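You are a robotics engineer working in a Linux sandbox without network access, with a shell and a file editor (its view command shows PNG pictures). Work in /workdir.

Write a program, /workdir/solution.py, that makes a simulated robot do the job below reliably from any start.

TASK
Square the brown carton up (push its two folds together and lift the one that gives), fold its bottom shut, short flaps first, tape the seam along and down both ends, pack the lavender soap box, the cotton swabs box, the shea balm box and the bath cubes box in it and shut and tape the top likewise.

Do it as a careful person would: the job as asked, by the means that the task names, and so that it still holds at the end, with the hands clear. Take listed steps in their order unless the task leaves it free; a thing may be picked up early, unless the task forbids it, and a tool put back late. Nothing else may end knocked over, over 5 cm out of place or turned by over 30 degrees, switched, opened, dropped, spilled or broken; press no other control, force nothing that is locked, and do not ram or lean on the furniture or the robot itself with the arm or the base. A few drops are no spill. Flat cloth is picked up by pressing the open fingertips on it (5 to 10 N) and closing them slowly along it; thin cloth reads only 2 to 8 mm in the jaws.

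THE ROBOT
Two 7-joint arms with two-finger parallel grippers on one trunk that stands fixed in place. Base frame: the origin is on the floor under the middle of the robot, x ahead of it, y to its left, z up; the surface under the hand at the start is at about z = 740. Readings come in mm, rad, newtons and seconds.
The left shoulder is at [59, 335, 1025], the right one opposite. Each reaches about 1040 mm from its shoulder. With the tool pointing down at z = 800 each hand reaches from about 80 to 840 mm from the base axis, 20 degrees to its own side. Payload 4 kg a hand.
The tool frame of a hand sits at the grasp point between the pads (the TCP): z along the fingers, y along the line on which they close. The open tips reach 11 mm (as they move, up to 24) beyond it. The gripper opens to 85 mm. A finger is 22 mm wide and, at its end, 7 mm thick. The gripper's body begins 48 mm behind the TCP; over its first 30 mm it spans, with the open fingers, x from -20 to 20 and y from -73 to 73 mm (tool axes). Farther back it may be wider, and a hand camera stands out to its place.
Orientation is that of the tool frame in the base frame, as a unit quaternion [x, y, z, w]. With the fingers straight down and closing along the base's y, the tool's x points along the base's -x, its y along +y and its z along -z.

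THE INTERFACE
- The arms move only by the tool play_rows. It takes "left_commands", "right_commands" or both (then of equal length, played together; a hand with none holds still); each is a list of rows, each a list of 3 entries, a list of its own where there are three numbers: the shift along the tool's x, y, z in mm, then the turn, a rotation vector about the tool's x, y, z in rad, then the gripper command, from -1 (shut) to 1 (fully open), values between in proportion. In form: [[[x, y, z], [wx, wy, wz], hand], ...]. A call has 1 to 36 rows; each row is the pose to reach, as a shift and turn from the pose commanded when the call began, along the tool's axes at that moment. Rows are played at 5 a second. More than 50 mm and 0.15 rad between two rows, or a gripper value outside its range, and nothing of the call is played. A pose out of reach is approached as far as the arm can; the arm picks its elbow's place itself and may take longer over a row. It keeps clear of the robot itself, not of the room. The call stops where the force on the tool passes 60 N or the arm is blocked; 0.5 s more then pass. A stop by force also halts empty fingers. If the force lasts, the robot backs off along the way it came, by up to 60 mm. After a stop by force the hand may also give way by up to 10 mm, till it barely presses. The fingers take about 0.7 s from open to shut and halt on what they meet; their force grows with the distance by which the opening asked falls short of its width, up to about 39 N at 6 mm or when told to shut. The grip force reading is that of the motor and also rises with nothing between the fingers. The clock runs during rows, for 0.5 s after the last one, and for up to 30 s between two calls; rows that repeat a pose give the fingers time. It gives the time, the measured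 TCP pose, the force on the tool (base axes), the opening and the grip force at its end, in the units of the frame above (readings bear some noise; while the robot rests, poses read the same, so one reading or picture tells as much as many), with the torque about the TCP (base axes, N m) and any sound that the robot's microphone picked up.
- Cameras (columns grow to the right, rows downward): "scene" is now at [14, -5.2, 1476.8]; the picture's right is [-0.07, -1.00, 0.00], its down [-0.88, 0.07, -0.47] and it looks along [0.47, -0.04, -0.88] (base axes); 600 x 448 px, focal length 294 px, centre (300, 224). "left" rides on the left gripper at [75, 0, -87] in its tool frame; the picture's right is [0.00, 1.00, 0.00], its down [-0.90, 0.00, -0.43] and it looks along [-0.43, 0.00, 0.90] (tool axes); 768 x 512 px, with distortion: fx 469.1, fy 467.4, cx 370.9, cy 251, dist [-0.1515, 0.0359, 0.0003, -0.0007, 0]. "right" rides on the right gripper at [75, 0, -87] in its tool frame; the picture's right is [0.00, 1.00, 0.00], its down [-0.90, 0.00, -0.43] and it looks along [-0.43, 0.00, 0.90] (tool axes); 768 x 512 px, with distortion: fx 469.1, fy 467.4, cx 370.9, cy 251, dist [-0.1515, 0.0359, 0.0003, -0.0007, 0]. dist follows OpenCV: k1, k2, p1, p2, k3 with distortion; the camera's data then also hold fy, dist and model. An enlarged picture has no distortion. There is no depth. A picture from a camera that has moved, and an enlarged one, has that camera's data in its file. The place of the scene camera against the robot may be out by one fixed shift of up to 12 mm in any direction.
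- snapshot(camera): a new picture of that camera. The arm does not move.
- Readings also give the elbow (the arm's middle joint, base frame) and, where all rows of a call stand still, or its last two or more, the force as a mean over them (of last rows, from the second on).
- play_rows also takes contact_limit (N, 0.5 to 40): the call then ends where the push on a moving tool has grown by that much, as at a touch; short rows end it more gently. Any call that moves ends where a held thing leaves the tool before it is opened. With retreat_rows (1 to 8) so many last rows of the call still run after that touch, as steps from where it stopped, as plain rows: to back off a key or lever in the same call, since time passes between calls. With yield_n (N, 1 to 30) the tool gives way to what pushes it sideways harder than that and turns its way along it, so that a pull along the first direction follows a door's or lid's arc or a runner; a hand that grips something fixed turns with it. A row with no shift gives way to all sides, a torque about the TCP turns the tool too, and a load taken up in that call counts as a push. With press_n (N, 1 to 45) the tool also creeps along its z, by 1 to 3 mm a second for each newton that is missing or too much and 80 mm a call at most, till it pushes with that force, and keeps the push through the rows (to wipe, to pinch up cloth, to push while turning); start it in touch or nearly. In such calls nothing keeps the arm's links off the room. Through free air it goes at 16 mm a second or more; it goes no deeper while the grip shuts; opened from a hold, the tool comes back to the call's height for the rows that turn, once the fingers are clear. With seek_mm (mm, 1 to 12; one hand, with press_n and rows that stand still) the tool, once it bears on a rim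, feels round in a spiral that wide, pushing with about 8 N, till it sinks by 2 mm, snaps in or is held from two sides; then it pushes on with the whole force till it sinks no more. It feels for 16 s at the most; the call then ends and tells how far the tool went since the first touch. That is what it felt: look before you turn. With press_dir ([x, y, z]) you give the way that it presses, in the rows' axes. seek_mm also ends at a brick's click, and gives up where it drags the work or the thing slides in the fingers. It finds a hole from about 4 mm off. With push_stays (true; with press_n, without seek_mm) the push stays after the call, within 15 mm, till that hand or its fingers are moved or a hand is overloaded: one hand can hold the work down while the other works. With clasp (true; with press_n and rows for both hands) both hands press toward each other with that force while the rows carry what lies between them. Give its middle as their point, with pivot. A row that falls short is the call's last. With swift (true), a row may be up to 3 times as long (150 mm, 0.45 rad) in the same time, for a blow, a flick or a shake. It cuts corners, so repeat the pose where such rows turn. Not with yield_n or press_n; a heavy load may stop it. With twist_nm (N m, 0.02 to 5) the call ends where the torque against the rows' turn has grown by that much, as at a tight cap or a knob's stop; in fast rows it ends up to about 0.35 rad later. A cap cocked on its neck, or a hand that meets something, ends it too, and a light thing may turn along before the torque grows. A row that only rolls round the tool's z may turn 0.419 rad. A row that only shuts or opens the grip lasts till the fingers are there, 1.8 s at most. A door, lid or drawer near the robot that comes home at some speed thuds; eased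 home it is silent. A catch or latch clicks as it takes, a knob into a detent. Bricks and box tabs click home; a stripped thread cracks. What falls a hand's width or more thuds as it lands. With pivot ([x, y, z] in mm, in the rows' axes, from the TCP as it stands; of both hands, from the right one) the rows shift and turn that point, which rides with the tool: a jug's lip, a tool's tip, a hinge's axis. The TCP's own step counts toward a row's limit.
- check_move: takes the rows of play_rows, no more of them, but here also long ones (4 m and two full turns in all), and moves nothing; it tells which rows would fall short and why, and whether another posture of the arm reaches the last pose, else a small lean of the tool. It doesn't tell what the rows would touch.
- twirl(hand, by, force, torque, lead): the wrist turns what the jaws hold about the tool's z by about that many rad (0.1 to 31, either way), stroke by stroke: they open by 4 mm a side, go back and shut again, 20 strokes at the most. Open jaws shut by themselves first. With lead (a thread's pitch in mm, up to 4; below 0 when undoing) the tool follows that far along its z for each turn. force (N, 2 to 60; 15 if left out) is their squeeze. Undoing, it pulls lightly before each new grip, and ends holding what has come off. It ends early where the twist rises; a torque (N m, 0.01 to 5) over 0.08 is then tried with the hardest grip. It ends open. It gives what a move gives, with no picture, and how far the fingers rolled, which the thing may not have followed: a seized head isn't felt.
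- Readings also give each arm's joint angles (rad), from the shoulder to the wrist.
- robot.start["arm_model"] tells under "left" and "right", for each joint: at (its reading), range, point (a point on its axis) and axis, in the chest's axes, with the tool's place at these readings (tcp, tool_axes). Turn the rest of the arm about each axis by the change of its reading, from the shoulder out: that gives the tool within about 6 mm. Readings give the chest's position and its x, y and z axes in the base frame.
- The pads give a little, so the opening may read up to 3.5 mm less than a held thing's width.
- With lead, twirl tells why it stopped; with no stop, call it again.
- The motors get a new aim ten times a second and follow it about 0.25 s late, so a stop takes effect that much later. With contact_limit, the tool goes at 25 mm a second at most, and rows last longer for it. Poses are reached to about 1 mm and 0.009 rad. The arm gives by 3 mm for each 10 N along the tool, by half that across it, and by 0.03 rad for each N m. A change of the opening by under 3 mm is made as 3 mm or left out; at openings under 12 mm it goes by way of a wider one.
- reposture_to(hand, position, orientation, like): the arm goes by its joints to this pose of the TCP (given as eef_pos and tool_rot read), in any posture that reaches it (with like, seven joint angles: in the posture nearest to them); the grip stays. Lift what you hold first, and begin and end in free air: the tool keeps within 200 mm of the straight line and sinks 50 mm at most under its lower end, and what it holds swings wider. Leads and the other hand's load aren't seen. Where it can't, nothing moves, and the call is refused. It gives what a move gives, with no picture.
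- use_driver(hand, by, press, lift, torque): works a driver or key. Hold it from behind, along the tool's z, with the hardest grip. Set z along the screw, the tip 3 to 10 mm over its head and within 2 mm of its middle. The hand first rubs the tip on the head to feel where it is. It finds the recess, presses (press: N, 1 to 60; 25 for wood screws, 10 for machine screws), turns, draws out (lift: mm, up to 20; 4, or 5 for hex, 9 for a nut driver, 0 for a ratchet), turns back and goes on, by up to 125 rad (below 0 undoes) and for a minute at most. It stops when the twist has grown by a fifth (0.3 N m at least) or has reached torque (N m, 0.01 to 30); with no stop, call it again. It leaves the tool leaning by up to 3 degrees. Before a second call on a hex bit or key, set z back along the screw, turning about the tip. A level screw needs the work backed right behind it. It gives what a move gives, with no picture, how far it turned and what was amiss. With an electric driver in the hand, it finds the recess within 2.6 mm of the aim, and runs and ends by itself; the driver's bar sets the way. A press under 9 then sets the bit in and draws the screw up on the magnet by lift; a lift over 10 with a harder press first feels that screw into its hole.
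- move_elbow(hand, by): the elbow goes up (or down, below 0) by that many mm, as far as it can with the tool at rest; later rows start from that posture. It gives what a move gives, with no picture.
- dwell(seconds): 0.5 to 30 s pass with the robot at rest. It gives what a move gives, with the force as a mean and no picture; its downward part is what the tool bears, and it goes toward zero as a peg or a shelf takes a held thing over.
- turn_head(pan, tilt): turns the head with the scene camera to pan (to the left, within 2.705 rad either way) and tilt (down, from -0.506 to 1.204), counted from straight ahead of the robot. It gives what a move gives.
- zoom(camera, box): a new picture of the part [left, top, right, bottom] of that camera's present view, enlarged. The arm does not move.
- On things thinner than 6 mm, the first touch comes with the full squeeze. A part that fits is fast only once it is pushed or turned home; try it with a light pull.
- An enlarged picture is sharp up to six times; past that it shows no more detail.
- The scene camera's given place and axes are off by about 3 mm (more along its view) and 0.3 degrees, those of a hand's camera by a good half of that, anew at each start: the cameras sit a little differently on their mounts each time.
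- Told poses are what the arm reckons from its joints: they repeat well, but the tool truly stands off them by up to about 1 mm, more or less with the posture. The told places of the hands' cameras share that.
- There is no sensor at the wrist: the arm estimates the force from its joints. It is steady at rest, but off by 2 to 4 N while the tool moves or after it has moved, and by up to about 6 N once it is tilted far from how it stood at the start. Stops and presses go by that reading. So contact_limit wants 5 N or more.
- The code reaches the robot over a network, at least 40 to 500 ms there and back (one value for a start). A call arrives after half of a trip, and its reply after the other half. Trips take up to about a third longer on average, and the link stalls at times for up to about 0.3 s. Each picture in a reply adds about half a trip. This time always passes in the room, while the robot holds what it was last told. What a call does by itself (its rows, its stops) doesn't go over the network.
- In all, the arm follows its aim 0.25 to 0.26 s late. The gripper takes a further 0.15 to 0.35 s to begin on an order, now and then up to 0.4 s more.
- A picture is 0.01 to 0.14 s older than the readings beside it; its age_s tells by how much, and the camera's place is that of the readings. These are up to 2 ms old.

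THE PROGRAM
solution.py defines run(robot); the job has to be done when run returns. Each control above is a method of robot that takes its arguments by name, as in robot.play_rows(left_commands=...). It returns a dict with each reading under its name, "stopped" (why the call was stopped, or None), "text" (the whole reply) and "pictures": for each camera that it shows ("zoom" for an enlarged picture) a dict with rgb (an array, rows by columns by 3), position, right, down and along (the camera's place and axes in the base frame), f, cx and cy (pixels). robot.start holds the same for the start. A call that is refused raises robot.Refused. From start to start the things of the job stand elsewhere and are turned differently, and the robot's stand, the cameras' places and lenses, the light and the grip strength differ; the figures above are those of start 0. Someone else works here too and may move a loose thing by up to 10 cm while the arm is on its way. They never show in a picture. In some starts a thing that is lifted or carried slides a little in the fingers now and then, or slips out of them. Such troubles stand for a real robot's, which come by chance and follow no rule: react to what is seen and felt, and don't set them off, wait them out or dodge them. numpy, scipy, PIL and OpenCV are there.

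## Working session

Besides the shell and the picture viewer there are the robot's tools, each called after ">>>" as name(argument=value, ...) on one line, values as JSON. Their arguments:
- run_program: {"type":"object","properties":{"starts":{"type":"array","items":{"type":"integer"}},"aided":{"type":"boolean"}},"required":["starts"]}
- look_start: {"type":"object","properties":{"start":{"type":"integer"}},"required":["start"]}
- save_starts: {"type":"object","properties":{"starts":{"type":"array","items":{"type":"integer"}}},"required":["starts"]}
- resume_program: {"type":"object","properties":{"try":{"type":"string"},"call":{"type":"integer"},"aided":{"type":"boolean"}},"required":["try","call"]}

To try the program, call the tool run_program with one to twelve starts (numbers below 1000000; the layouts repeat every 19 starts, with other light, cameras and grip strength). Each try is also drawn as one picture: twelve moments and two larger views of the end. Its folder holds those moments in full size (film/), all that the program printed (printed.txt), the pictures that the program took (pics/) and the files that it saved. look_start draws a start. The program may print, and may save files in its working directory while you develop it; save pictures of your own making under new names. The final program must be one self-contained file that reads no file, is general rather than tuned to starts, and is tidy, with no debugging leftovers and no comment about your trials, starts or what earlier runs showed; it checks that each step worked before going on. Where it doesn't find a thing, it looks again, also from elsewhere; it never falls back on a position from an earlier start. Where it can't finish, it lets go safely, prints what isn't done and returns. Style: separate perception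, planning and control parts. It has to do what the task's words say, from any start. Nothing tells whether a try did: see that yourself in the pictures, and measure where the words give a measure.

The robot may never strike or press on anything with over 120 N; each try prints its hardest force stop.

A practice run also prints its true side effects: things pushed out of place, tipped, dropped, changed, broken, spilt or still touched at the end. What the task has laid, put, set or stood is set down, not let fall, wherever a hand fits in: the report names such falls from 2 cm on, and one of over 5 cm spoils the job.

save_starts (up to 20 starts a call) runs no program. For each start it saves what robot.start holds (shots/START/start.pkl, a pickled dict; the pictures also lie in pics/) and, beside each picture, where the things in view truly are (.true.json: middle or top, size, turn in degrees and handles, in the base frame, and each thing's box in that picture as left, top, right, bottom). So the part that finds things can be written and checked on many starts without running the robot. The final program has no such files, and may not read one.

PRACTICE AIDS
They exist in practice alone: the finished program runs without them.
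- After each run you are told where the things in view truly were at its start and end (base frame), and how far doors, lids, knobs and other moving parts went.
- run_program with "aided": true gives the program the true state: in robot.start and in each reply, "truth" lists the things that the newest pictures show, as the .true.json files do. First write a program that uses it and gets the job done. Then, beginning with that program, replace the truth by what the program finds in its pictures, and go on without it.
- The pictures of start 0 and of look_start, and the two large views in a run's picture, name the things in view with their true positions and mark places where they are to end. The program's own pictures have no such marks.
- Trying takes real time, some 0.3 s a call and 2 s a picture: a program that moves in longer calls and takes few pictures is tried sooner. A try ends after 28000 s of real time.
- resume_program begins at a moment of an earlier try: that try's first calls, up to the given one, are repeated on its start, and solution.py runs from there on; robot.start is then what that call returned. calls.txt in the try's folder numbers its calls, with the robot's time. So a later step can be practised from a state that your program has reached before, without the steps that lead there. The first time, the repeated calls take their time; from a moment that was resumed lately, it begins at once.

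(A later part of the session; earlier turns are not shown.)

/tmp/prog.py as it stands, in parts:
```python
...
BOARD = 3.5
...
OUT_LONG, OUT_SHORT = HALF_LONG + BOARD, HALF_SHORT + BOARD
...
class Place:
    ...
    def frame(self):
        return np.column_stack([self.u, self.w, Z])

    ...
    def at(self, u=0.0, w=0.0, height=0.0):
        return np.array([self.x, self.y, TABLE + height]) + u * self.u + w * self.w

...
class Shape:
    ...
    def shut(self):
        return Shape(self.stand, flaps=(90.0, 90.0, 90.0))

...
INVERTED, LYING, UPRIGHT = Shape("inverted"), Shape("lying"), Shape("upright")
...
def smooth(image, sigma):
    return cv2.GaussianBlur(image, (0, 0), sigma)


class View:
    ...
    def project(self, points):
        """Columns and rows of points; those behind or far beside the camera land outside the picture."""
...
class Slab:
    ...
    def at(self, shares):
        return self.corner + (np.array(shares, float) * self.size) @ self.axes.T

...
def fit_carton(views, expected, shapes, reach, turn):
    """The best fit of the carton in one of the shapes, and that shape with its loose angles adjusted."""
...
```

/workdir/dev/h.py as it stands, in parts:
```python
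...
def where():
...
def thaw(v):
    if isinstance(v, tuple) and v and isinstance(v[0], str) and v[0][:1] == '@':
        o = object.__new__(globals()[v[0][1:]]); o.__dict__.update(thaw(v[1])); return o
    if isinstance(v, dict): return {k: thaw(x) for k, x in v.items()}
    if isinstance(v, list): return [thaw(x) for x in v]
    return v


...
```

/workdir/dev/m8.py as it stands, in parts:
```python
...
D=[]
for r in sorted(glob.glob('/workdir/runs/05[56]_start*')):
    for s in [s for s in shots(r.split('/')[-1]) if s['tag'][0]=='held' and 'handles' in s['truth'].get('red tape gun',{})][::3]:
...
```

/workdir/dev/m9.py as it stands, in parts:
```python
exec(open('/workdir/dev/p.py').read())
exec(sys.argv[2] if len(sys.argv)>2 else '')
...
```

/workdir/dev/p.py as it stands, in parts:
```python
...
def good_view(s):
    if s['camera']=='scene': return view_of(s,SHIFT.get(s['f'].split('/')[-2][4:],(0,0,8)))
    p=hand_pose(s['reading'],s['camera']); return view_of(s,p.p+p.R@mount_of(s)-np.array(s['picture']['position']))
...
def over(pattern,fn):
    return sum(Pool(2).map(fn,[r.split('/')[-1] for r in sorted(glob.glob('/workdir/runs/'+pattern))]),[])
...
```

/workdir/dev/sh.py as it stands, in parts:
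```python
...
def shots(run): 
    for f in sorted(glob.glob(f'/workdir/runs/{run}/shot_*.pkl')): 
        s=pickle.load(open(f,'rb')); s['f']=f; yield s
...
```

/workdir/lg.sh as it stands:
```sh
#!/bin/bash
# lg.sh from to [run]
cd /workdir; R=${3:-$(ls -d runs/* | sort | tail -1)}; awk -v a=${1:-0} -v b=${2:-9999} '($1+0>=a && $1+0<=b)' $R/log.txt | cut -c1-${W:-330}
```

View /workdir/v/a.png

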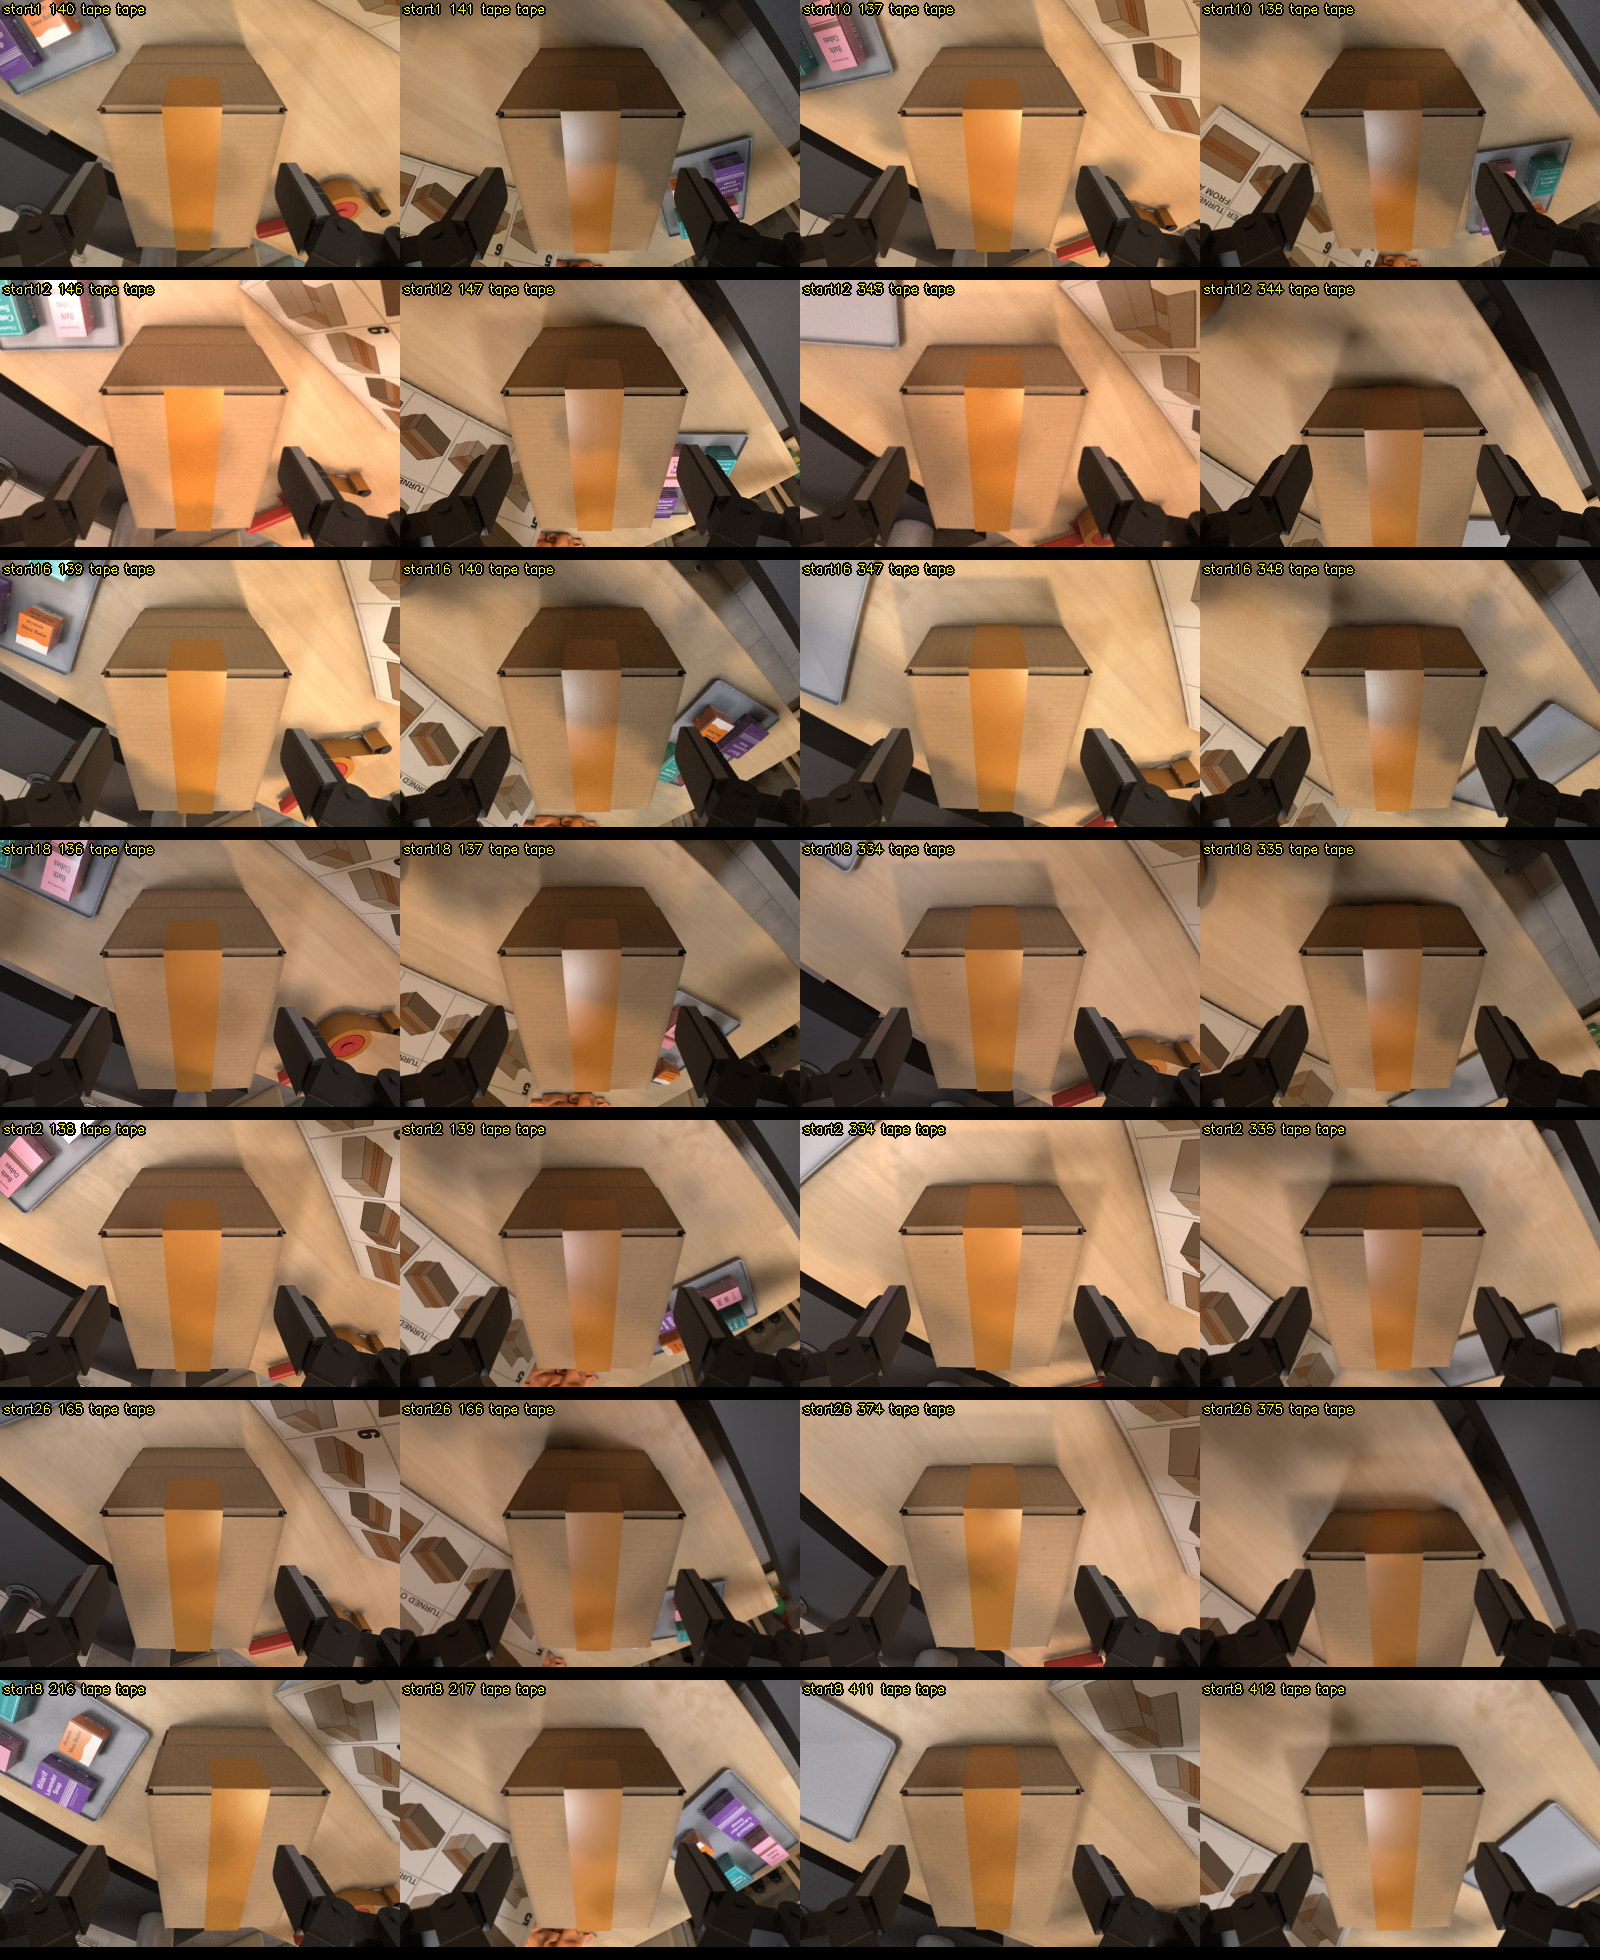

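```bash
cd /workdir; cat lgs.sh; grep -n -E "start_strip|press_roller|check_hold" runs/056_start12/log.txt | cut -c1-260 | head -40; cat runs/056_start12/printed.txt | head -30
```

```text
#!/bin/bash
W=400 ./lg.sh "$@" | sed 's/ q [-0-9.,]*//g; s/<[a-z_]*:[0-9]*//; s/; the commanded pose.*//; s/ play / /; s/stopped in row/stop/; s/the held thing left the tool/left/' | cut -c1-${C:-170}
103:103 0s snap check_hold:1253<take_gun:1249 BBF=43 FBF=48 LBF=87 RBF=86 RTF=0 BW=90 LW=89 RW=89 F[351.0, -124.0, 866.0] y-135.0 t90
105:105 250s play start_strip:1314<tape:1370 |l 288,-140,1005 e -0.2,0.1,0.2 F 0,1,1 q 0.7,0.9,-1.4,1.2,1.0,1.8,0.6
106:106 252s move start_strip:1315<tape:1370 by 39 |l 288,-140,1005 e -0.0,0.0,0.1 F -2,-2,1 q 0.7,0.8,-1.1,1.2,0.8,1.7,0.7
107:107 256s play start_strip:1317<tape:1370 |r 447,-143,1190 e 0.5,1.2,-1.4 F 2,0,-4 op 22.1/38 T -0.22,0.21,0.32 q -0.5,1.0,-1.4,1.0,-0.2,1.8,-1.3
108:108 0s zoom confirm:1019<start_strip:1319 BBF=43 FBF=48 LBF=87 RBF=86 FTF=1 RTF=0 BW=90 LW=89 RW=89 F[351.0, -124.0, 866.0] y-135.0 t90
109:109 0s snap check_hold:1253<start_strip:1320 BBF=43 FBF=48 LBF=87 RBF=86 FTF=1 RTF=0 BW=90 LW=89 RW=89 F[351.0, -124.0, 866.0] y-135.0 t90
110:110 258s play start_strip:1321<tape:1370 |l 367,-217,986 e 0.5,0.1,0.8 F -2,-2,-0 q 0.9,1.0,-1.0,0.6,0.9,1.8,0.9
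111:111 262s play start_strip:1322<tape:1370 |l 368,-218,935 e 0.6,-1.2,10.4 F -1,-0,17 op 73.6/5 q 0.8,1.1,-1.0,0.8,0.9,1.7,0.9
112:112 265s play start_strip:1323<tape:1370 |r 505,-84,1050 e -0.2,0.8,-1.0 F 2,1,-4 op 22.1/38 T 0.04,0.31,0.46 q -0.3,1.2,-1.2,1.0,-0.1,1.7,-1.3
113:113 0s snap check_hold:1253<start_strip:1324 BBF=89 FBF=90 LBF=89 RBF=89 BTF=1 RTF=0 BW=90 LW=89 RW=89 F[350.0, -125.0, 866.0] y-135.0 t90
114:114 266s play start_strip:1325<tape:1370 |r 505,-84,1050 e 0.0,0.6,-1.0 F 2,1,-4 op 22.1/39 T 0.03,0.31,0.46 q -0.3,1.2,-1.2,1.0,-0.1,1.7,-1.3
115:115 268s play press_roller:1300<start_strip:1327 |r 492,-96,1050 e 0.7,1.8,-0.6 F 6,4,-5 op 22.1/39 T 0.65,-0.15,0.58 q -0.4,1.2,-1.2,1.1,-0.1,1.7,-1.2
116:116 275s play start_strip:1328<tape:1370 |r 450,-138,1119 e -0.6,1.4,2.8 F 2,2,3 op 22.1/39 T 0.31,0.08,0.58 q -0.6,1.0,-1.3,1.2,-0.2,1.7,-1.2 ## heard: rip, rip
125:125 298s play press_roller:1300<finish_strip:1343 |r 230,-363,1048 e -1.2,-0.1,-2.2 F -2,-3,-5 op 22.1/39 T -0.51,0.58,0.42 q -1.5,1.3,-1.6,1.9,0.0,1.7,-0.5 ## heard: rip
126:126 300s play press_roller:1300<finish_strip:1343 |r 232,-361,1049 e -1.9,-0.3,-2.1 F -4,-4,-4 op 22.3/40 T -0.85,0.79,0.42 q -1.5,1.3,-1.6,1.9,0.0,1.7,-0.5
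302:302 0s snap check_hold:1253<take_gun:1249 FBF=90 RBF=89 BTF=44 FTF=43 LTF=86 RTF=86 LW=89 RW=89 F[459.0, -249.0, 792.0] y-130.0 t90
304:304 654s play start_strip:1314<tape:1370 |l 280,-172,931 e -0.6,-1.4,-1.3 F -1,0,-1 q 0.7,1.0,-1.2,1.2,1.0,1.6,0.5
305:305 655s move start_strip:1315<tape:1370 by 40 |l 280,-172,932 e -0.7,-0.6,-0.6 F -1,1,1 q 0.8,0.9,-0.9,1.2,0.8,1.5,0.6
306:306 660s play start_strip:1317<tape:1370 |r 440,-162,1119 e 1.2,0.2,-0.3 F 3,0,-4 op 22.1/39 T -0.03,0.21,0.55 q -0.5,1.1,-1.3,1.1,-0.1,1.8,-1.2
307:307 0s zoom confirm:1019<start_strip:1319 BBF=90 RBF=89 BTF=44 FTF=43 LTF=86 RTF=86 BW=90 LW=89 RW=89 F[459.0, -249.0, 792.0] y-130.0 t90
308:308 0s snap check_hold:1253<start_strip:1320 BBF=90 RBF=89 BTF=44 FTF=43 LTF=86 RTF=86 BW=90 LW=89 RW=89 F[459.0, -249.0, 792.0] y-130.0 t90
309:309 662s play start_strip:1321<tape:1370 |l 365,-242,912 e -0.5,-0.5,-0.0 F -0,-1,1 q 0.9,1.1,-0.8,0.7,0.8,1.7,0.9
310:310 666s play start_strip:1322<tape:1370 |l 366,-243,864 e 0.4,-2.0,11.0 F -2,1,14 op 63.7/4 q 0.9,1.1,-0.8,0.8,0.8,1.5,0.8
311:311 669s play start_strip:1323<tape:1370 |r 492,-98,977 e 0.2,0.0,-0.2 F 3,-1,-5 op 22.1/39 T 0.06,0.27,0.35 q -0.3,1.3,-1.2,1.0,0.0,1.7,-1.1
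312:312 0s snap check_hold:1253<start_strip:1324 BBF=90 FBF=90 RBF=89 BTF=90 FTF=89 LTF=89 RTF=89 BW=90 RW=89 F[459.0, -249.0, 792.0] y-130.0 t90
313:313 671s play start_strip:1325<tape:1370 |r 492,-98,978 e 0.4,-0.0,-0.8 F 3,-1,-5 op 22.1/38 T 0.06,0.27,0.36 q -0.3,1.3,-1.2,1.0,0.0,1.7,-1.1
314:314 673s play press_roller:1300<start_strip:1327 |r 481,-112,979 e 1.7,0.5,1.0 F 5,3,-5 op 22.1/38 T 0.79,-0.05,0.54 q -0.4,1.3,-1.2,1.1,0.0,1.6,-1.1 ## heard: rip
315:315 679s play start_strip:1328<tape:1370 |r 442,-157,1046 e 0.4,0.0,2.0 F 3,1,2 op 22.1/39 T 0.33,0.22,0.54 q -0.6,1.1,-1.3,1.3,-0.0,1.7,-1.1 ## heard: snap, rip, rip, rip
324:324 702s play press_roller:1300<finish_strip:1343 |r 241,-398,977 e -0.8,-1.0,-1.3 F -0,-3,-4 op 22.1/39 T -0.52,0.41,0.77 q -1.5,1.5,-1.5,1.8,0.2,1.8,-0.4 ## heard: rip
325:325 704s play press_roller:1300<finish_strip:1343 |r 243,-396,977 e -1.7,-1.7,-0.8 F -2,-5,-4 op 22.3/39 T -0.71,0.65,0.75 q -1.5,1.4,-1.5,1.8,0.2,1.8,-0.5
carton look:1015<square_up:1099 tube 89 off [21.1 -0.3] 1.6
s17=345 s18=347 1485s real
```

```bash
cd /workdir; for r in runs/055_start{0,7} runs/056_start{1,2,8,10,12,16,18,26}; do echo $r; grep -E "play (start_strip:132[58]|press_roller.*start_strip|start_strip:13[0-9]*<.*heard)" $r/log.txt | sed 's/ q [-0-9.,]*//g; s/<[a-z_]*:[0-9]*//; s/ play / /' | cut -c1-150; done
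```

```text
runs/055_start0
107 247s press_roller:1278 |r 561,-43,1056 e 1.6,0.6,0.9 F 4,1,-7 op 22.0/39 T 0.58,-0.12,-0.06
108 254s start_strip:1305 |r 514,-82,1123 e -0.4,-0.6,2.9 F 2,0,2 op 22.0/39 T 0.27,0.21,0.09 ## heard: rip, rip, rip
318 675s press_roller:1278 |r 574,-36,980 e 1.1,1.7,1.9 F 5,3,-5 op 22.0/39 T 0.40,-0.09,0.21 ## heard: rip
319 676s press_roller:1278 |r 572,-38,980 e 1.4,1.3,1.3 F 6,2,-5 op 22.0/39 T 0.40,-0.15,0.30
320 678s press_roller:1278 |r 571,-38,980 e 2.1,1.8,1.7 F 6,3,-5 op 22.4/39 T 0.44,-0.24,0.24
321 684s start_strip:1305 |r 528,-75,1046 e -0.5,0.4,2.5 F 2,0,2 op 22.0/39 T 0.09,0.20,0.32 ## heard: snap, rip, rip, rip
runs/055_start7
111 249s press_roller:1278 |r 484,-5,1055 e 1.3,1.3,0.5 F 4,6,-6 op 21.9/39 T 0.52,-0.03,0.15
112 250s press_roller:1278 |r 482,-7,1055 e 1.6,1.0,1.0 F 4,8,-6 op 21.9/39 T 0.51,-0.21,0.23
113 257s start_strip:1305 |r 445,-51,1123 e -0.3,0.0,3.2 F 1,4,5 op 21.9/39 T 0.16,0.14,0.15 ## heard: rip, rip, rip
315 662s press_roller:1278 |r 392,-43,984 e 0.7,1.5,0.1 F 2,6,-5 op 21.9/39 T 0.68,0.22,0.10
316 669s start_strip:1305 |r 369,-92,1052 e 0.0,0.0,0.0 F 0,3,-2 op 21.9/39 T -0.16,0.35,0.28 ## the left forearm leant on something, up to 19 N / hea
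runs/056_start1
108 266s start_strip:1325 |r 552,-32,1058 e -0.3,0.4,-0.0 F 1,-2,-4 op 22.0/23 T 0.18,0.24,-0.09
109 268s press_roller:1300 |r 539,-43,1059 e 1.6,1.4,1.0 F 5,-1,-5 op 22.0/23 T 0.76,-0.26,-0.06
110 275s start_strip:1328 |r 492,-83,1126 e -0.5,0.1,3.0 F 2,-3,2 op 22.0/23 T 0.52,0.21,-0.11 ## heard: rip, rip, rip, rip
runs/056_start2
108 244s start_strip:1325 |r 554,-3,1051 e -0.2,0.1,-0.6 F -2,-0,-3 op 22.0/43 T -0.32,-0.21,-0.09
109 246s press_roller:1300 |r 541,-14,1052 e 1.3,1.5,0.4 F 2,1,-3 op 22.0/43 T 0.58,-0.53,-0.15
110 253s start_strip:1328 |r 495,-53,1120 e 0.0,0.3,3.1 F 2,1,5 op 22.0/43 T -0.12,-0.18,0.37 ## heard: rip, rip, rip
304 636s start_strip:1325 |r 540,-26,977 e 0.2,-0.0,-0.6 F -1,-1,-3 op 22.0/42 T -0.13,-0.13,0.01
305 638s press_roller:1300 |r 528,-40,978 e 1.3,0.3,0.6 F 2,3,-2 op 22.0/42 T 0.41,-0.56,0.05 ## heard: rip
306 640s press_roller:1300 |r 527,-40,978 e 2.0,1.1,0.8 F 4,3,-3 op 22.0/43 T 0.56,-0.56,0.29
307 646s start_strip:1328 |r 486,-82,1045 e -0.3,-0.6,2.4 F -0,-0,4 op 22.0/43 T -0.02,-0.26,0.10 ## heard: snap, rip, rip, rip, rip
runs/056_start8
137 321s start_strip:1325 |r 561,-82,1056 e -0.0,0.8,-0.3 F 1,1,-4 op 22.1/22 T -0.22,0.15,0.28 ## stops so far: 1, the hardest at 68 N
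138 323s press_roller:1300 |r 548,-93,1057 e 1.2,2.0,0.7 F 3,3,-5 op 22.1/22 T 0.54,-0.33,0.14 ## stops so far: 1, the hardest at 68 N
139 329s start_strip:1328 |r 502,-132,1125 e 0.0,0.8,3.4 F 0,1,2 op 22.1/22 T 0.38,0.00,0.00 ## heard: rip, rip, rip, rip / stops so far: 1, the harde
184 418s start_strip:1325 |r 561,-83,1056 e -0.0,0.0,-0.4 F -2,1,-3 op 22.1/22 T -0.22,0.03,-0.07 ## stops so far: 1, the hardest at 68 N
185 420s press_roller:1300 |r 548,-94,1057 e 1.5,0.9,0.9 F 1,3,-4 op 22.1/22 T 0.49,-0.53,0.02 ## stops so far: 1, the hardest at 68 N
186 427s start_strip:1328 |r 501,-133,1124 e -0.4,-0.3,3.5 F 1,3,4 op 22.1/22 T 0.32,0.08,0.25 ## heard: rip, rip, rip, rip / stops so far: 1, the har
379 832s start_strip:1325 |r 554,-103,984 e -0.5,0.3,-0.3 F 0,1,-4 op 22.1/22 T -0.34,0.15,0.08 ## stops so far: 1, the hardest at 68 N
380 834s press_roller:1300 |r 542,-114,985 e 1.3,1.4,0.2 F 2,4,-5 op 22.1/22 T 0.45,-0.48,0.04 ## heard: rip / stops so far: 1, the hardest at 68 N
381 840s start_strip:1328 |r 496,-153,1051 e 0.7,-0.0,1.6 F 0,2,2 op 22.1/22 T -0.08,0.06,0.19 ## heard: snap, rip, rip, rip / stops so far: 1, the ha
runs/056_start10
106 273s start_strip:1325 |r 551,9,1061 e -0.2,-0.2,0.3 F 0,-0,-5 op 22.0/24 T 0.15,0.52,0.03
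107 276s press_roller:1300 |r 538,-2,1061 e 1.5,0.3,0.9 F 3,3,-5 op 22.0/24 T 0.72,-0.15,-0.09
108 282s start_strip:1328 |r 492,-41,1128 e -0.0,-0.3,2.8 F 1,1,2 op 22.0/23 T 0.32,0.29,0.02 ## heard: rip, rip
runs/056_start12
114 266s start_strip:1325 |r 505,-84,1050 e 0.0,0.6,-1.0 F 2,1,-4 op 22.1/39 T 0.03,0.31,0.46
115 268s press_roller:1300 |r 492,-96,1050 e 0.7,1.8,-0.6 F 6,4,-5 op 22.1/39 T 0.65,-0.15,0.58
116 275s start_strip:1328 |r 450,-138,1119 e -0.6,1.4,2.8 F 2,2,3 op 22.1/39 T 0.31,0.08,0.58 ## heard: rip, rip
313 671s start_strip:1325 |r 492,-98,978 e 0.4,-0.0,-0.8 F 3,-1,-5 op 22.1/38 T 0.06,0.27,0.36
314 673s press_roller:1300 |r 481,-112,979 e 1.7,0.5,1.0 F 5,3,-5 op 22.1/38 T 0.79,-0.05,0.54 ## heard: rip
315 679s start_strip:1328 |r 442,-157,1046 e 0.4,0.0,2.0 F 3,1,2 op 22.1/39 T 0.33,0.22,0.54 ## heard: snap, rip, rip, rip
runs/056_start16
106 249s start_strip:1325 |r 557,-2,1052 e 0.1,0.3,0.1 F -2,2,-5 op 22.0/45 T -0.47,-0.20,-0.50
107 251s press_roller:1300 |r 544,-14,1053 e 1.5,0.7,0.9 F 3,7,-5 op 22.0/44 T 0.09,-0.42,-0.21
108 253s press_roller:1300 |r 542,-17,1053 e 2.4,0.6,1.0 F 4,6,-6 op 22.0/45 T 0.22,-0.52,-0.30
109 254s press_roller:1300 |r 540,-18,1053 e 2.5,1.3,1.3 F 4,7,-5 op 22.3/45 T 0.31,-0.72,-0.29
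110 260s start_strip:1328 |r 498,-52,1121 e -0.5,0.1,3.7 F 1,5,3 op 22.0/44 T -0.01,0.04,-0.11 ## heard: rip, rip, rip
316 681s start_strip:1325 |r 578,-15,979 e -0.2,0.1,0.2 F -1,2,-6 op 22.0/44 T -0.16,0.12,-0.34
317 683s press_roller:1300 |r 565,-26,980 e 1.3,1.7,1.2 F 4,5,-7 op 22.0/45 T 0.10,-0.22,-0.18 ## heard: rip
318 685s press_roller:1300 |r 563,-29,980 e 2.3,1.1,1.7 F 5,6,-7 op 22.0/45 T 0.53,-0.27,-0.08
319 691s start_strip:1328 |r 520,-65,1046 e 0.5,0.1,2.1 F 0,3,1 op 22.0/45 T 0.05,0.20,-0.32 ## heard: snap, rip, rip, rip
runs/056_start18
104 252s start_strip:1325 |r 572,16,1052 e 0.4,0.2,-0.0 F 0,0,-4 op 22.0/41 T -0.20,-0.01,0.02
105 255s press_roller:1300 |r 559,5,1052 e 2.0,0.5,0.5 F 4,1,-5 op 22.0/41 T 0.64,-0.38,-0.17
106 261s start_strip:1328 |r 510,-29,1120 e 0.2,0.1,3.4 F 2,2,4 op 22.0/42 T 0.24,0.17,0.16 ## heard: rip, rip
301 668s start_strip:1325 |r 529,-25,978 e -0.3,0.5,-0.8 F -1,-1,-3 op 22.0/42 T 0.06,-0.04,-0.28
302 670s press_roller:1300 |r 517,-37,979 e 0.9,1.5,0.2 F 5,3,-5 op 22.0/42 T 0.65,-0.20,0.22 ## heard: rip
303 672s press_roller:1300 |r 515,-40,979 e 1.9,1.6,0.8 F 5,4,-4 op 22.0/42 T 0.71,-0.39,0.14
304 673s press_roller:1300 |r 513,-41,980 e 1.6,2.1,1.1 F 7,4,-4 op 22.4/42 T 0.81,-0.46,0.19
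305 679s start_strip:1328 |r 475,-80,1046 e 0.0,0.5,2.0 F 2,0,3 op 22.0/42 T 0.48,0.30,-0.01 ## heard: snap, rip, rip, rip
runs/056_start26
127 317s start_strip:1325 |r 490,21,1052 e 1.0,-0.3,-0.1 F 0,-1,-1 op 22.1/27 T -0.46,-0.39,-0.02
128 320s press_roller:1300 |r 479,7,1053 e 1.9,0.6,0.6 F 3,2,-1 op 22.1/27 T -0.04,-0.82,-0.01
129 322s press_roller:1300 |r 477,5,1053 e 2.4,0.5,0.7 F 4,3,-2 op 22.4/26 T 0.13,-0.90,0.11
130 328s start_strip:1328 |r 440,-38,1122 e 0.6,0.1,3.9 F 0,0,8 op 22.1/27 T -0.13,-0.58,0.03 ## heard: rip, rip, rip, rip
340 820s start_strip:1325 |r 453,-1,979 e -0.1,0.1,0.4 F 0,-1,-2 op 22.1/27 T -0.26,-0.21,-0.07
341 823s press_roller:1300 |r 443,-15,979 e 1.1,1.0,0.5 F 2,1,-1 op 22.1/27 T 0.29,-0.61,-0.15
342 825s press_roller:1300 |r 442,-17,980 e 1.0,1.4,1.1 F 2,2,-1 op 22.1/27 T 0.23,-0.64,-0.07 ## heard: rip
343 826s press_roller:1300 |r 441,-19,980 e 1.6,1.4,1.0 F 3,2,-1 op 22.4/27 T 0.53,-0.81,-0.16
344 833s start_strip:1328 |r 409,-64,1046 e 0.0,-0.5,2.3 F 1,-1,8 op 22.1/27 T -0.13,-0.43,0.00 ## heard: snap, rip, rip, rip
```

```bash
cd /workdir; export OMP_NUM_THREADS=1; cat > dev/m11.py <<'E'
exec(open('/workdir/dev/p.py').read())
def one(r):
    out=[]
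    for s in shots(r):
        if s['tag'][0]!='tape': continue
        carton,rim=thaw(s['tag'][1]),s['tag'][2]; shape=(INVERTED if rim>150 else UPRIGHT).shut()
        v=good_view(s); f,sh=fit_carton([v],carton,[shape],12,4); c=f.place; end=-1 if s['camera']=='left' else 1
        ws,ds=np.meshgrid(np.arange(-85,85,1.),np.arange(-130,105,1.))
        P=np.where((ds<0)[...,None],c.at(0,0,rim+BOARD)+(end*(OUT_LONG+ds))[...,None]*c.u,c.at(end*OUT_LONG,0,rim+BOARD)-ds[...,None]*Z)+ws[...,None]*c.w
        im=cv2.remap(v.rgb,np.float32(v.project(P)),None,cv2.INTER_LINEAR)
        L=np.log(smooth(im,1.5)+8); k=L[...,0]-L[...,2]; k-=np.median(np.c_[k[:,25:50],k[:,120:145]],1)[:,None]
        im=np.uint8(np.clip(im*np.where(ds>0,1.6,1)[...,None],0,255)); im[130+50,:10]=255
        cv2.putText(im,f"{r[9:]} {s['n']} {f.edges:.2f}",(2,12),0,0.4,(0,0,0))
        mid=k[:,70:100].mean(1)
        out.append((im,f"{r} {s['n']} {s['camera'][0]} e{f.edges:.2f} off{c.frame.T[:2]@(c.at()-carton.at())} top{mid[10:120].mean():.2f} "+' '.join(f'{mid[130+d:140+d].mean():.2f}' for d in range(5,95,10))))
    return out
R=over('05[56]_start*',one)
for _,t in R: print(t)
ims=[x[0] for x in R]
while len(ims)%10: ims.append(0*ims[0])
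cv2.imwrite('/workdir/v/a.png',np.vstack([np.hstack(ims[i:i+10]) for i in range(0,len(ims),10)])[...,::-1])
E
python3 dev/m11.py
```

```text
055_start0 137 l e0.32 off[1.5 1. ] top0.61 0.53 0.49 0.47 0.47 0.46 0.36 0.01 -0.00 -0.00
055_start0 138 s e0.39 off[0.3 0.4] top0.59 0.26 0.04 0.00 0.03 0.05 0.06 0.06 0.02 0.00
055_start0 349 l e0.25 off[-0.8 -2.2] top0.62 0.55 0.53 0.51 0.50 0.47 0.44 0.41 0.38 0.36
055_start0 350 s e0.40 off[ 1.1 -1. ] top0.54 0.25 0.11 0.07 0.05 0.05 0.07 0.08 0.09 0.16
055_start7 143 l e0.32 off[ 1.6 -0.3] top0.49 0.48 0.43 0.41 0.40 0.39 0.34 0.04 0.02 0.01
055_start7 144 s e0.40 off[0.5 0.1] top0.58 0.29 0.11 -0.00 -0.01 -0.01 0.04 0.07 0.07 0.04
055_start7 344 l e0.28 off[ 0.2 -2.1] top0.51 0.44 0.40 0.39 0.38 0.38 0.38 0.37 0.34 0.32
055_start7 345 s e0.47 off[-0.2 -0.7] top0.62 0.34 0.40 0.44 0.39 0.29 0.11 -0.16 -0.31 -0.33
056_start1 140 l e0.27 off[-0.   0.4] top0.62 0.55 0.52 0.51 0.51 0.50 0.43 0.04 0.00 0.00
056_start1 141 r e0.25 off[-1.  -1.5] top0.12 0.26 0.16 0.14 0.13 0.13 0.10 -0.00 -0.00 -0.01
056_start10 137 l e0.28 off[ 2.2 -1.2] top0.55 0.52 0.49 0.49 0.49 0.50 0.44 0.04 0.00 0.01
056_start10 138 r e0.25 off[-1.8 -0.1] top0.14 0.34 0.21 0.17 0.16 0.14 0.12 0.04 0.01 0.01
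056_start12 146 l e0.30 off[-0.2 -0.2] top0.61 -0.01 -0.01 -0.00 -0.00 -0.00 -0.00 -0.00 -0.00 -0.00
056_start12 147 r e0.25 off[-0.4 -0.7] top0.31 0.15 0.06 0.04 0.03 0.04 0.03 -0.02 -0.03 -0.03
056_start12 343 l e0.25 off[-0.7 -0.3] top0.64 0.47 0.44 0.42 0.37 0.27 0.41 0.18 0.01 0.01
056_start12 344 r e0.27 off[-0.6 -0.5] top0.38 0.32 0.18 0.16 0.15 0.14 0.13 0.28 0.27 0.27
056_start16 139 l e0.28 off[0.3 1.1] top0.60 0.54 0.51 0.49 0.49 0.48 0.41 0.03 0.00 0.00
056_start16 140 r e0.26 off[-0.9  0.1] top0.16 0.29 0.18 0.15 0.11 0.10 0.07 0.01 0.02 0.02
056_start16 347 l e0.25 off[-0.7  2.2] top0.58 0.53 0.49 0.48 0.47 0.45 0.44 0.43 0.40 0.38
056_start16 348 r e0.25 off[-1.2  0.1] top0.21 0.27 0.09 0.10 0.10 0.10 0.11 0.17 0.15 0.11
056_start18 136 l e0.28 off[0.6 0.5] top0.65 0.55 0.53 0.51 0.50 0.49 0.42 0.02 -0.00 0.00
056_start18 137 r e0.28 off[-0.1  0.3] top0.15 0.27 0.13 0.10 0.10 0.08 0.07 0.01 -0.00 -0.01
056_start18 334 l e0.27 off[0.  1.4] top0.60 0.51 0.48 0.46 0.45 0.42 0.41 0.38 0.35 0.33
056_start18 335 r e0.27 off[-0.  -0.7] top0.28 0.27 0.14 0.11 0.10 0.08 0.08 0.19 0.19 0.18
056_start2 138 l e0.27 off[ 0.4 -0.3] top0.65 0.50 0.45 0.44 0.43 0.43 0.31 -0.00 -0.01 -0.01
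056_start2 139 r e0.30 off[-1.1  0.3] top0.26 0.40 0.26 0.22 0.19 0.18 0.14 0.02 0.00 0.00
056_start2 334 l e0.26 off[ 0.2 -0.2] top0.62 0.45 0.40 0.38 0.37 0.35 0.35 0.33 0.31 0.28
056_start2 335 r e0.27 off[-0.9 -0.2] top0.35 0.35 0.23 0.21 0.19 0.18 0.17 0.21 0.20 0.18
056_start26 165 l e0.28 off[-0.1 -1.4] top0.61 0.50 0.45 0.43 0.42 0.42 0.36 0.03 0.01 0.01
056_start26 166 r e0.29 off[-3.4 -1.8] top0.43 0.30 0.15 0.13 0.13 0.12 0.10 0.03 0.02 0.01
056_start26 374 l e0.27 off[-1.5 -0.4] top0.63 0.48 0.43 0.41 0.39 0.39 0.38 0.35 0.33 0.29
056_start26 375 r e0.26 off[-3.5 -2.9] top0.47 0.42 0.32 0.31 0.30 0.30 0.29 0.39 0.42 0.41
056_start8 216 l e0.24 off[ 0.4 -0.3] top0.55 0.54 0.49 0.47 0.46 0.46 0.36 0.02 0.01 0.00
056_start8 217 r e0.33 off[-1.8 -0.1] top0.25 0.31 0.16 0.12 0.10 0.10 0.08 0.00 -0.01 -0.01
056_start8 411 l e0.23 off[-0.6  0.5] top0.66 0.47 0.42 0.40 0.38 0.37 0.37 0.36 0.35 0.33
056_start8 412 r e0.27 off[-1.2 -0.3] top0.26 0.31 0.15 0.12 0.10 0.07 0.06 0.05 0.01 -0.03
```

View /workdir/v/a.png

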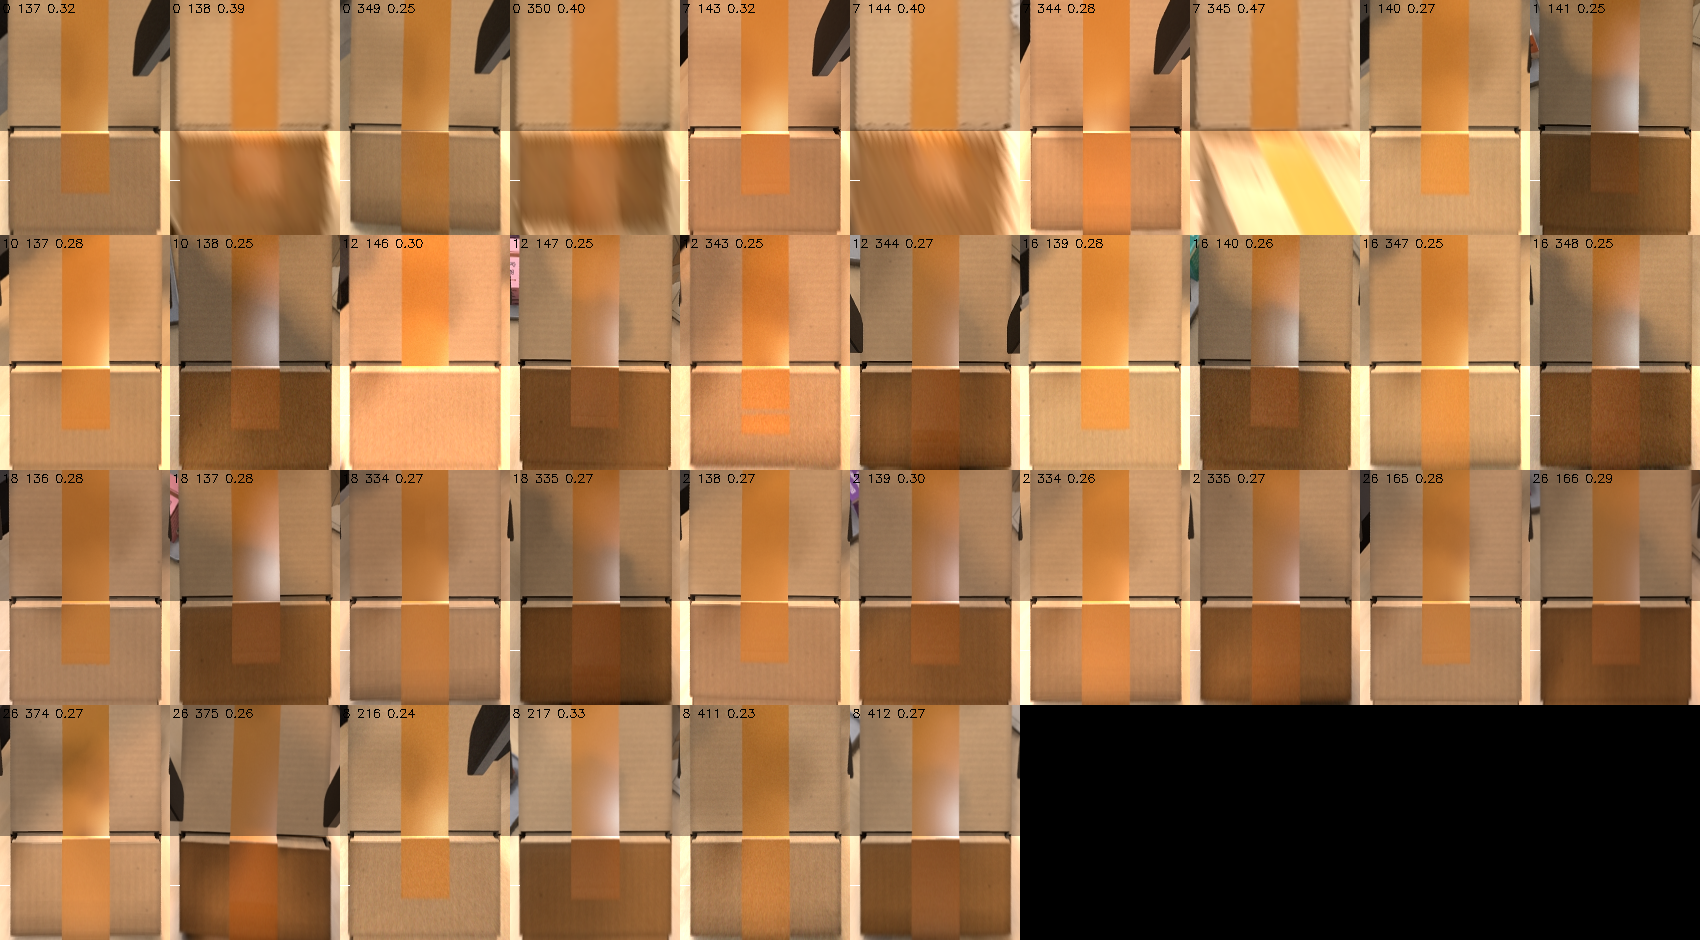

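```bash
cd /workdir; export OMP_NUM_THREADS=1; cat > dev/m11.py <<'E'
exec(open('/workdir/dev/p.py').read())
def one(r):
    out=[]
    for s in shots(r):
        if s['tag'][0]!='tape' or s['camera']=='scene': continue
        carton,rim=thaw(s['tag'][1]),s['tag'][2]; shape=(INVERTED if rim>150 else UPRIGHT).shut()
        v=good_view(s); f,sh=fit_carton([v],carton,[shape],12,4); c=f.place; end=-1 if s['camera']=='left' else 1
        def con(P):
            def m(ws): 
                x=np.log(cv2.remap(v.rgb,np.float32(v.project(P[:,None]+ws[None,:,None]*c.w)),None,cv2.INTER_LINEAR).mean((0,1))+8); return x
            a=np.r_[np.arange(13,21.),-np.arange(13,21.)]; d=m(a)-m(a+np.sign(a)*15); return d[0]-d[1]
        top=[con(c.at(0,0,rim+BOARD)+end*(u+np.arange(10.))[:,None]*c.u) for u in range(0,100,20)]
        wall=[con(c.at(end*OUT_LONG,0,rim+BOARD)-(u+np.arange(10.))[:,None]*Z) for u in range(10,95,10)]
        out.append(f"{r[9:]} {s['n']} {s['camera'][0]} top "+' '.join(f'{100*x:.0f}' for x in top)+' wall '+' '.join(f'{100*x:.0f}' for x in wall))
    return out
for t in over('05[56]_start*',one): print(t)
E
python3 dev/m11.py
```

```text
0 137 l top 19 19 18 18 16 wall 17 16 16 16 15 5 -0 -0 -1
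0 349 l top 20 19 19 18 17 wall 17 17 17 16 15 14 14 13 14
7 143 l top 18 17 16 14 7 wall 15 14 14 14 14 7 0 0 -0
7 344 l top 19 18 17 14 11 wall 14 14 14 14 14 14 13 12 12
1 140 l top 20 19 18 18 17 wall 17 17 17 17 16 8 -0 0 -0
1 141 r top 17 13 8 -1 -6 wall 9 9 9 9 9 3 0 -0 -0
10 137 l top 19 18 17 16 12 wall 16 15 15 16 16 8 0 0 0
10 138 r top 18 14 8 -0 -3 wall 11 9 8 8 8 5 -0 0 1
12 146 l top 18 20 19 18 10 wall -0 -0 -0 0 -0 -0 0 -0 0
12 147 r top 18 16 13 9 6 wall 6 5 6 5 5 1 0 -0 -1
12 343 l top 21 20 20 18 15 wall 16 15 15 9 14 12 1 0 0
12 344 r top 19 17 15 12 10 wall 11 9 9 9 9 10 12 12 12
16 139 l top 19 19 18 17 15 wall 17 16 16 16 16 7 -0 0 -0
16 140 r top 17 14 9 0 -4 wall 10 9 8 8 7 1 -1 1 1
16 347 l top 19 18 18 17 14 wall 16 16 16 16 15 15 15 14 14
16 348 r top 17 15 11 2 -2 wall 9 8 8 8 8 9 9 9 8
18 136 l top 20 19 19 18 19 wall 17 16 16 16 16 7 -0 -0 -0
18 137 r top 17 13 9 0 -5 wall 10 7 7 6 6 3 -0 -0 -0
18 334 l top 19 19 18 18 17 wall 16 16 16 15 15 14 14 13 12
18 335 r top 18 16 13 6 3 wall 9 8 8 7 7 8 11 10 11
2 138 l top 20 20 19 18 18 wall 15 14 15 14 14 4 -0 -0 -0
2 139 r top 18 16 13 9 5 wall 12 11 10 9 9 4 0 0 -1
2 334 l top 20 20 19 18 17 wall 15 14 13 13 13 12 12 11 10
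2 335 r top 19 17 15 12 8 wall 11 10 10 9 9 9 10 10 9
26 165 l top 20 20 19 18 15 wall 16 15 15 15 15 7 -0 0 -0
26 166 r top 19 17 15 14 12 wall 9 8 8 8 8 4 0 -0 0
26 374 l top 20 20 19 19 16 wall 15 15 14 14 14 13 13 12 11
26 375 r top 18 18 17 16 14 wall 17 13 12 13 12 13 15 15 14
8 216 l top 20 19 18 16 12 wall 17 16 16 16 16 5 -0 -0 -0
8 217 r top 17 16 12 8 3 wall 10 8 8 7 7 3 -0 0 -0
8 411 l top 20 20 19 19 19 wall 14 13 13 13 13 14 13 12 12
8 412 r top 17 16 13 8 3 wall 10 9 8 7 7 6 6 5 3
```

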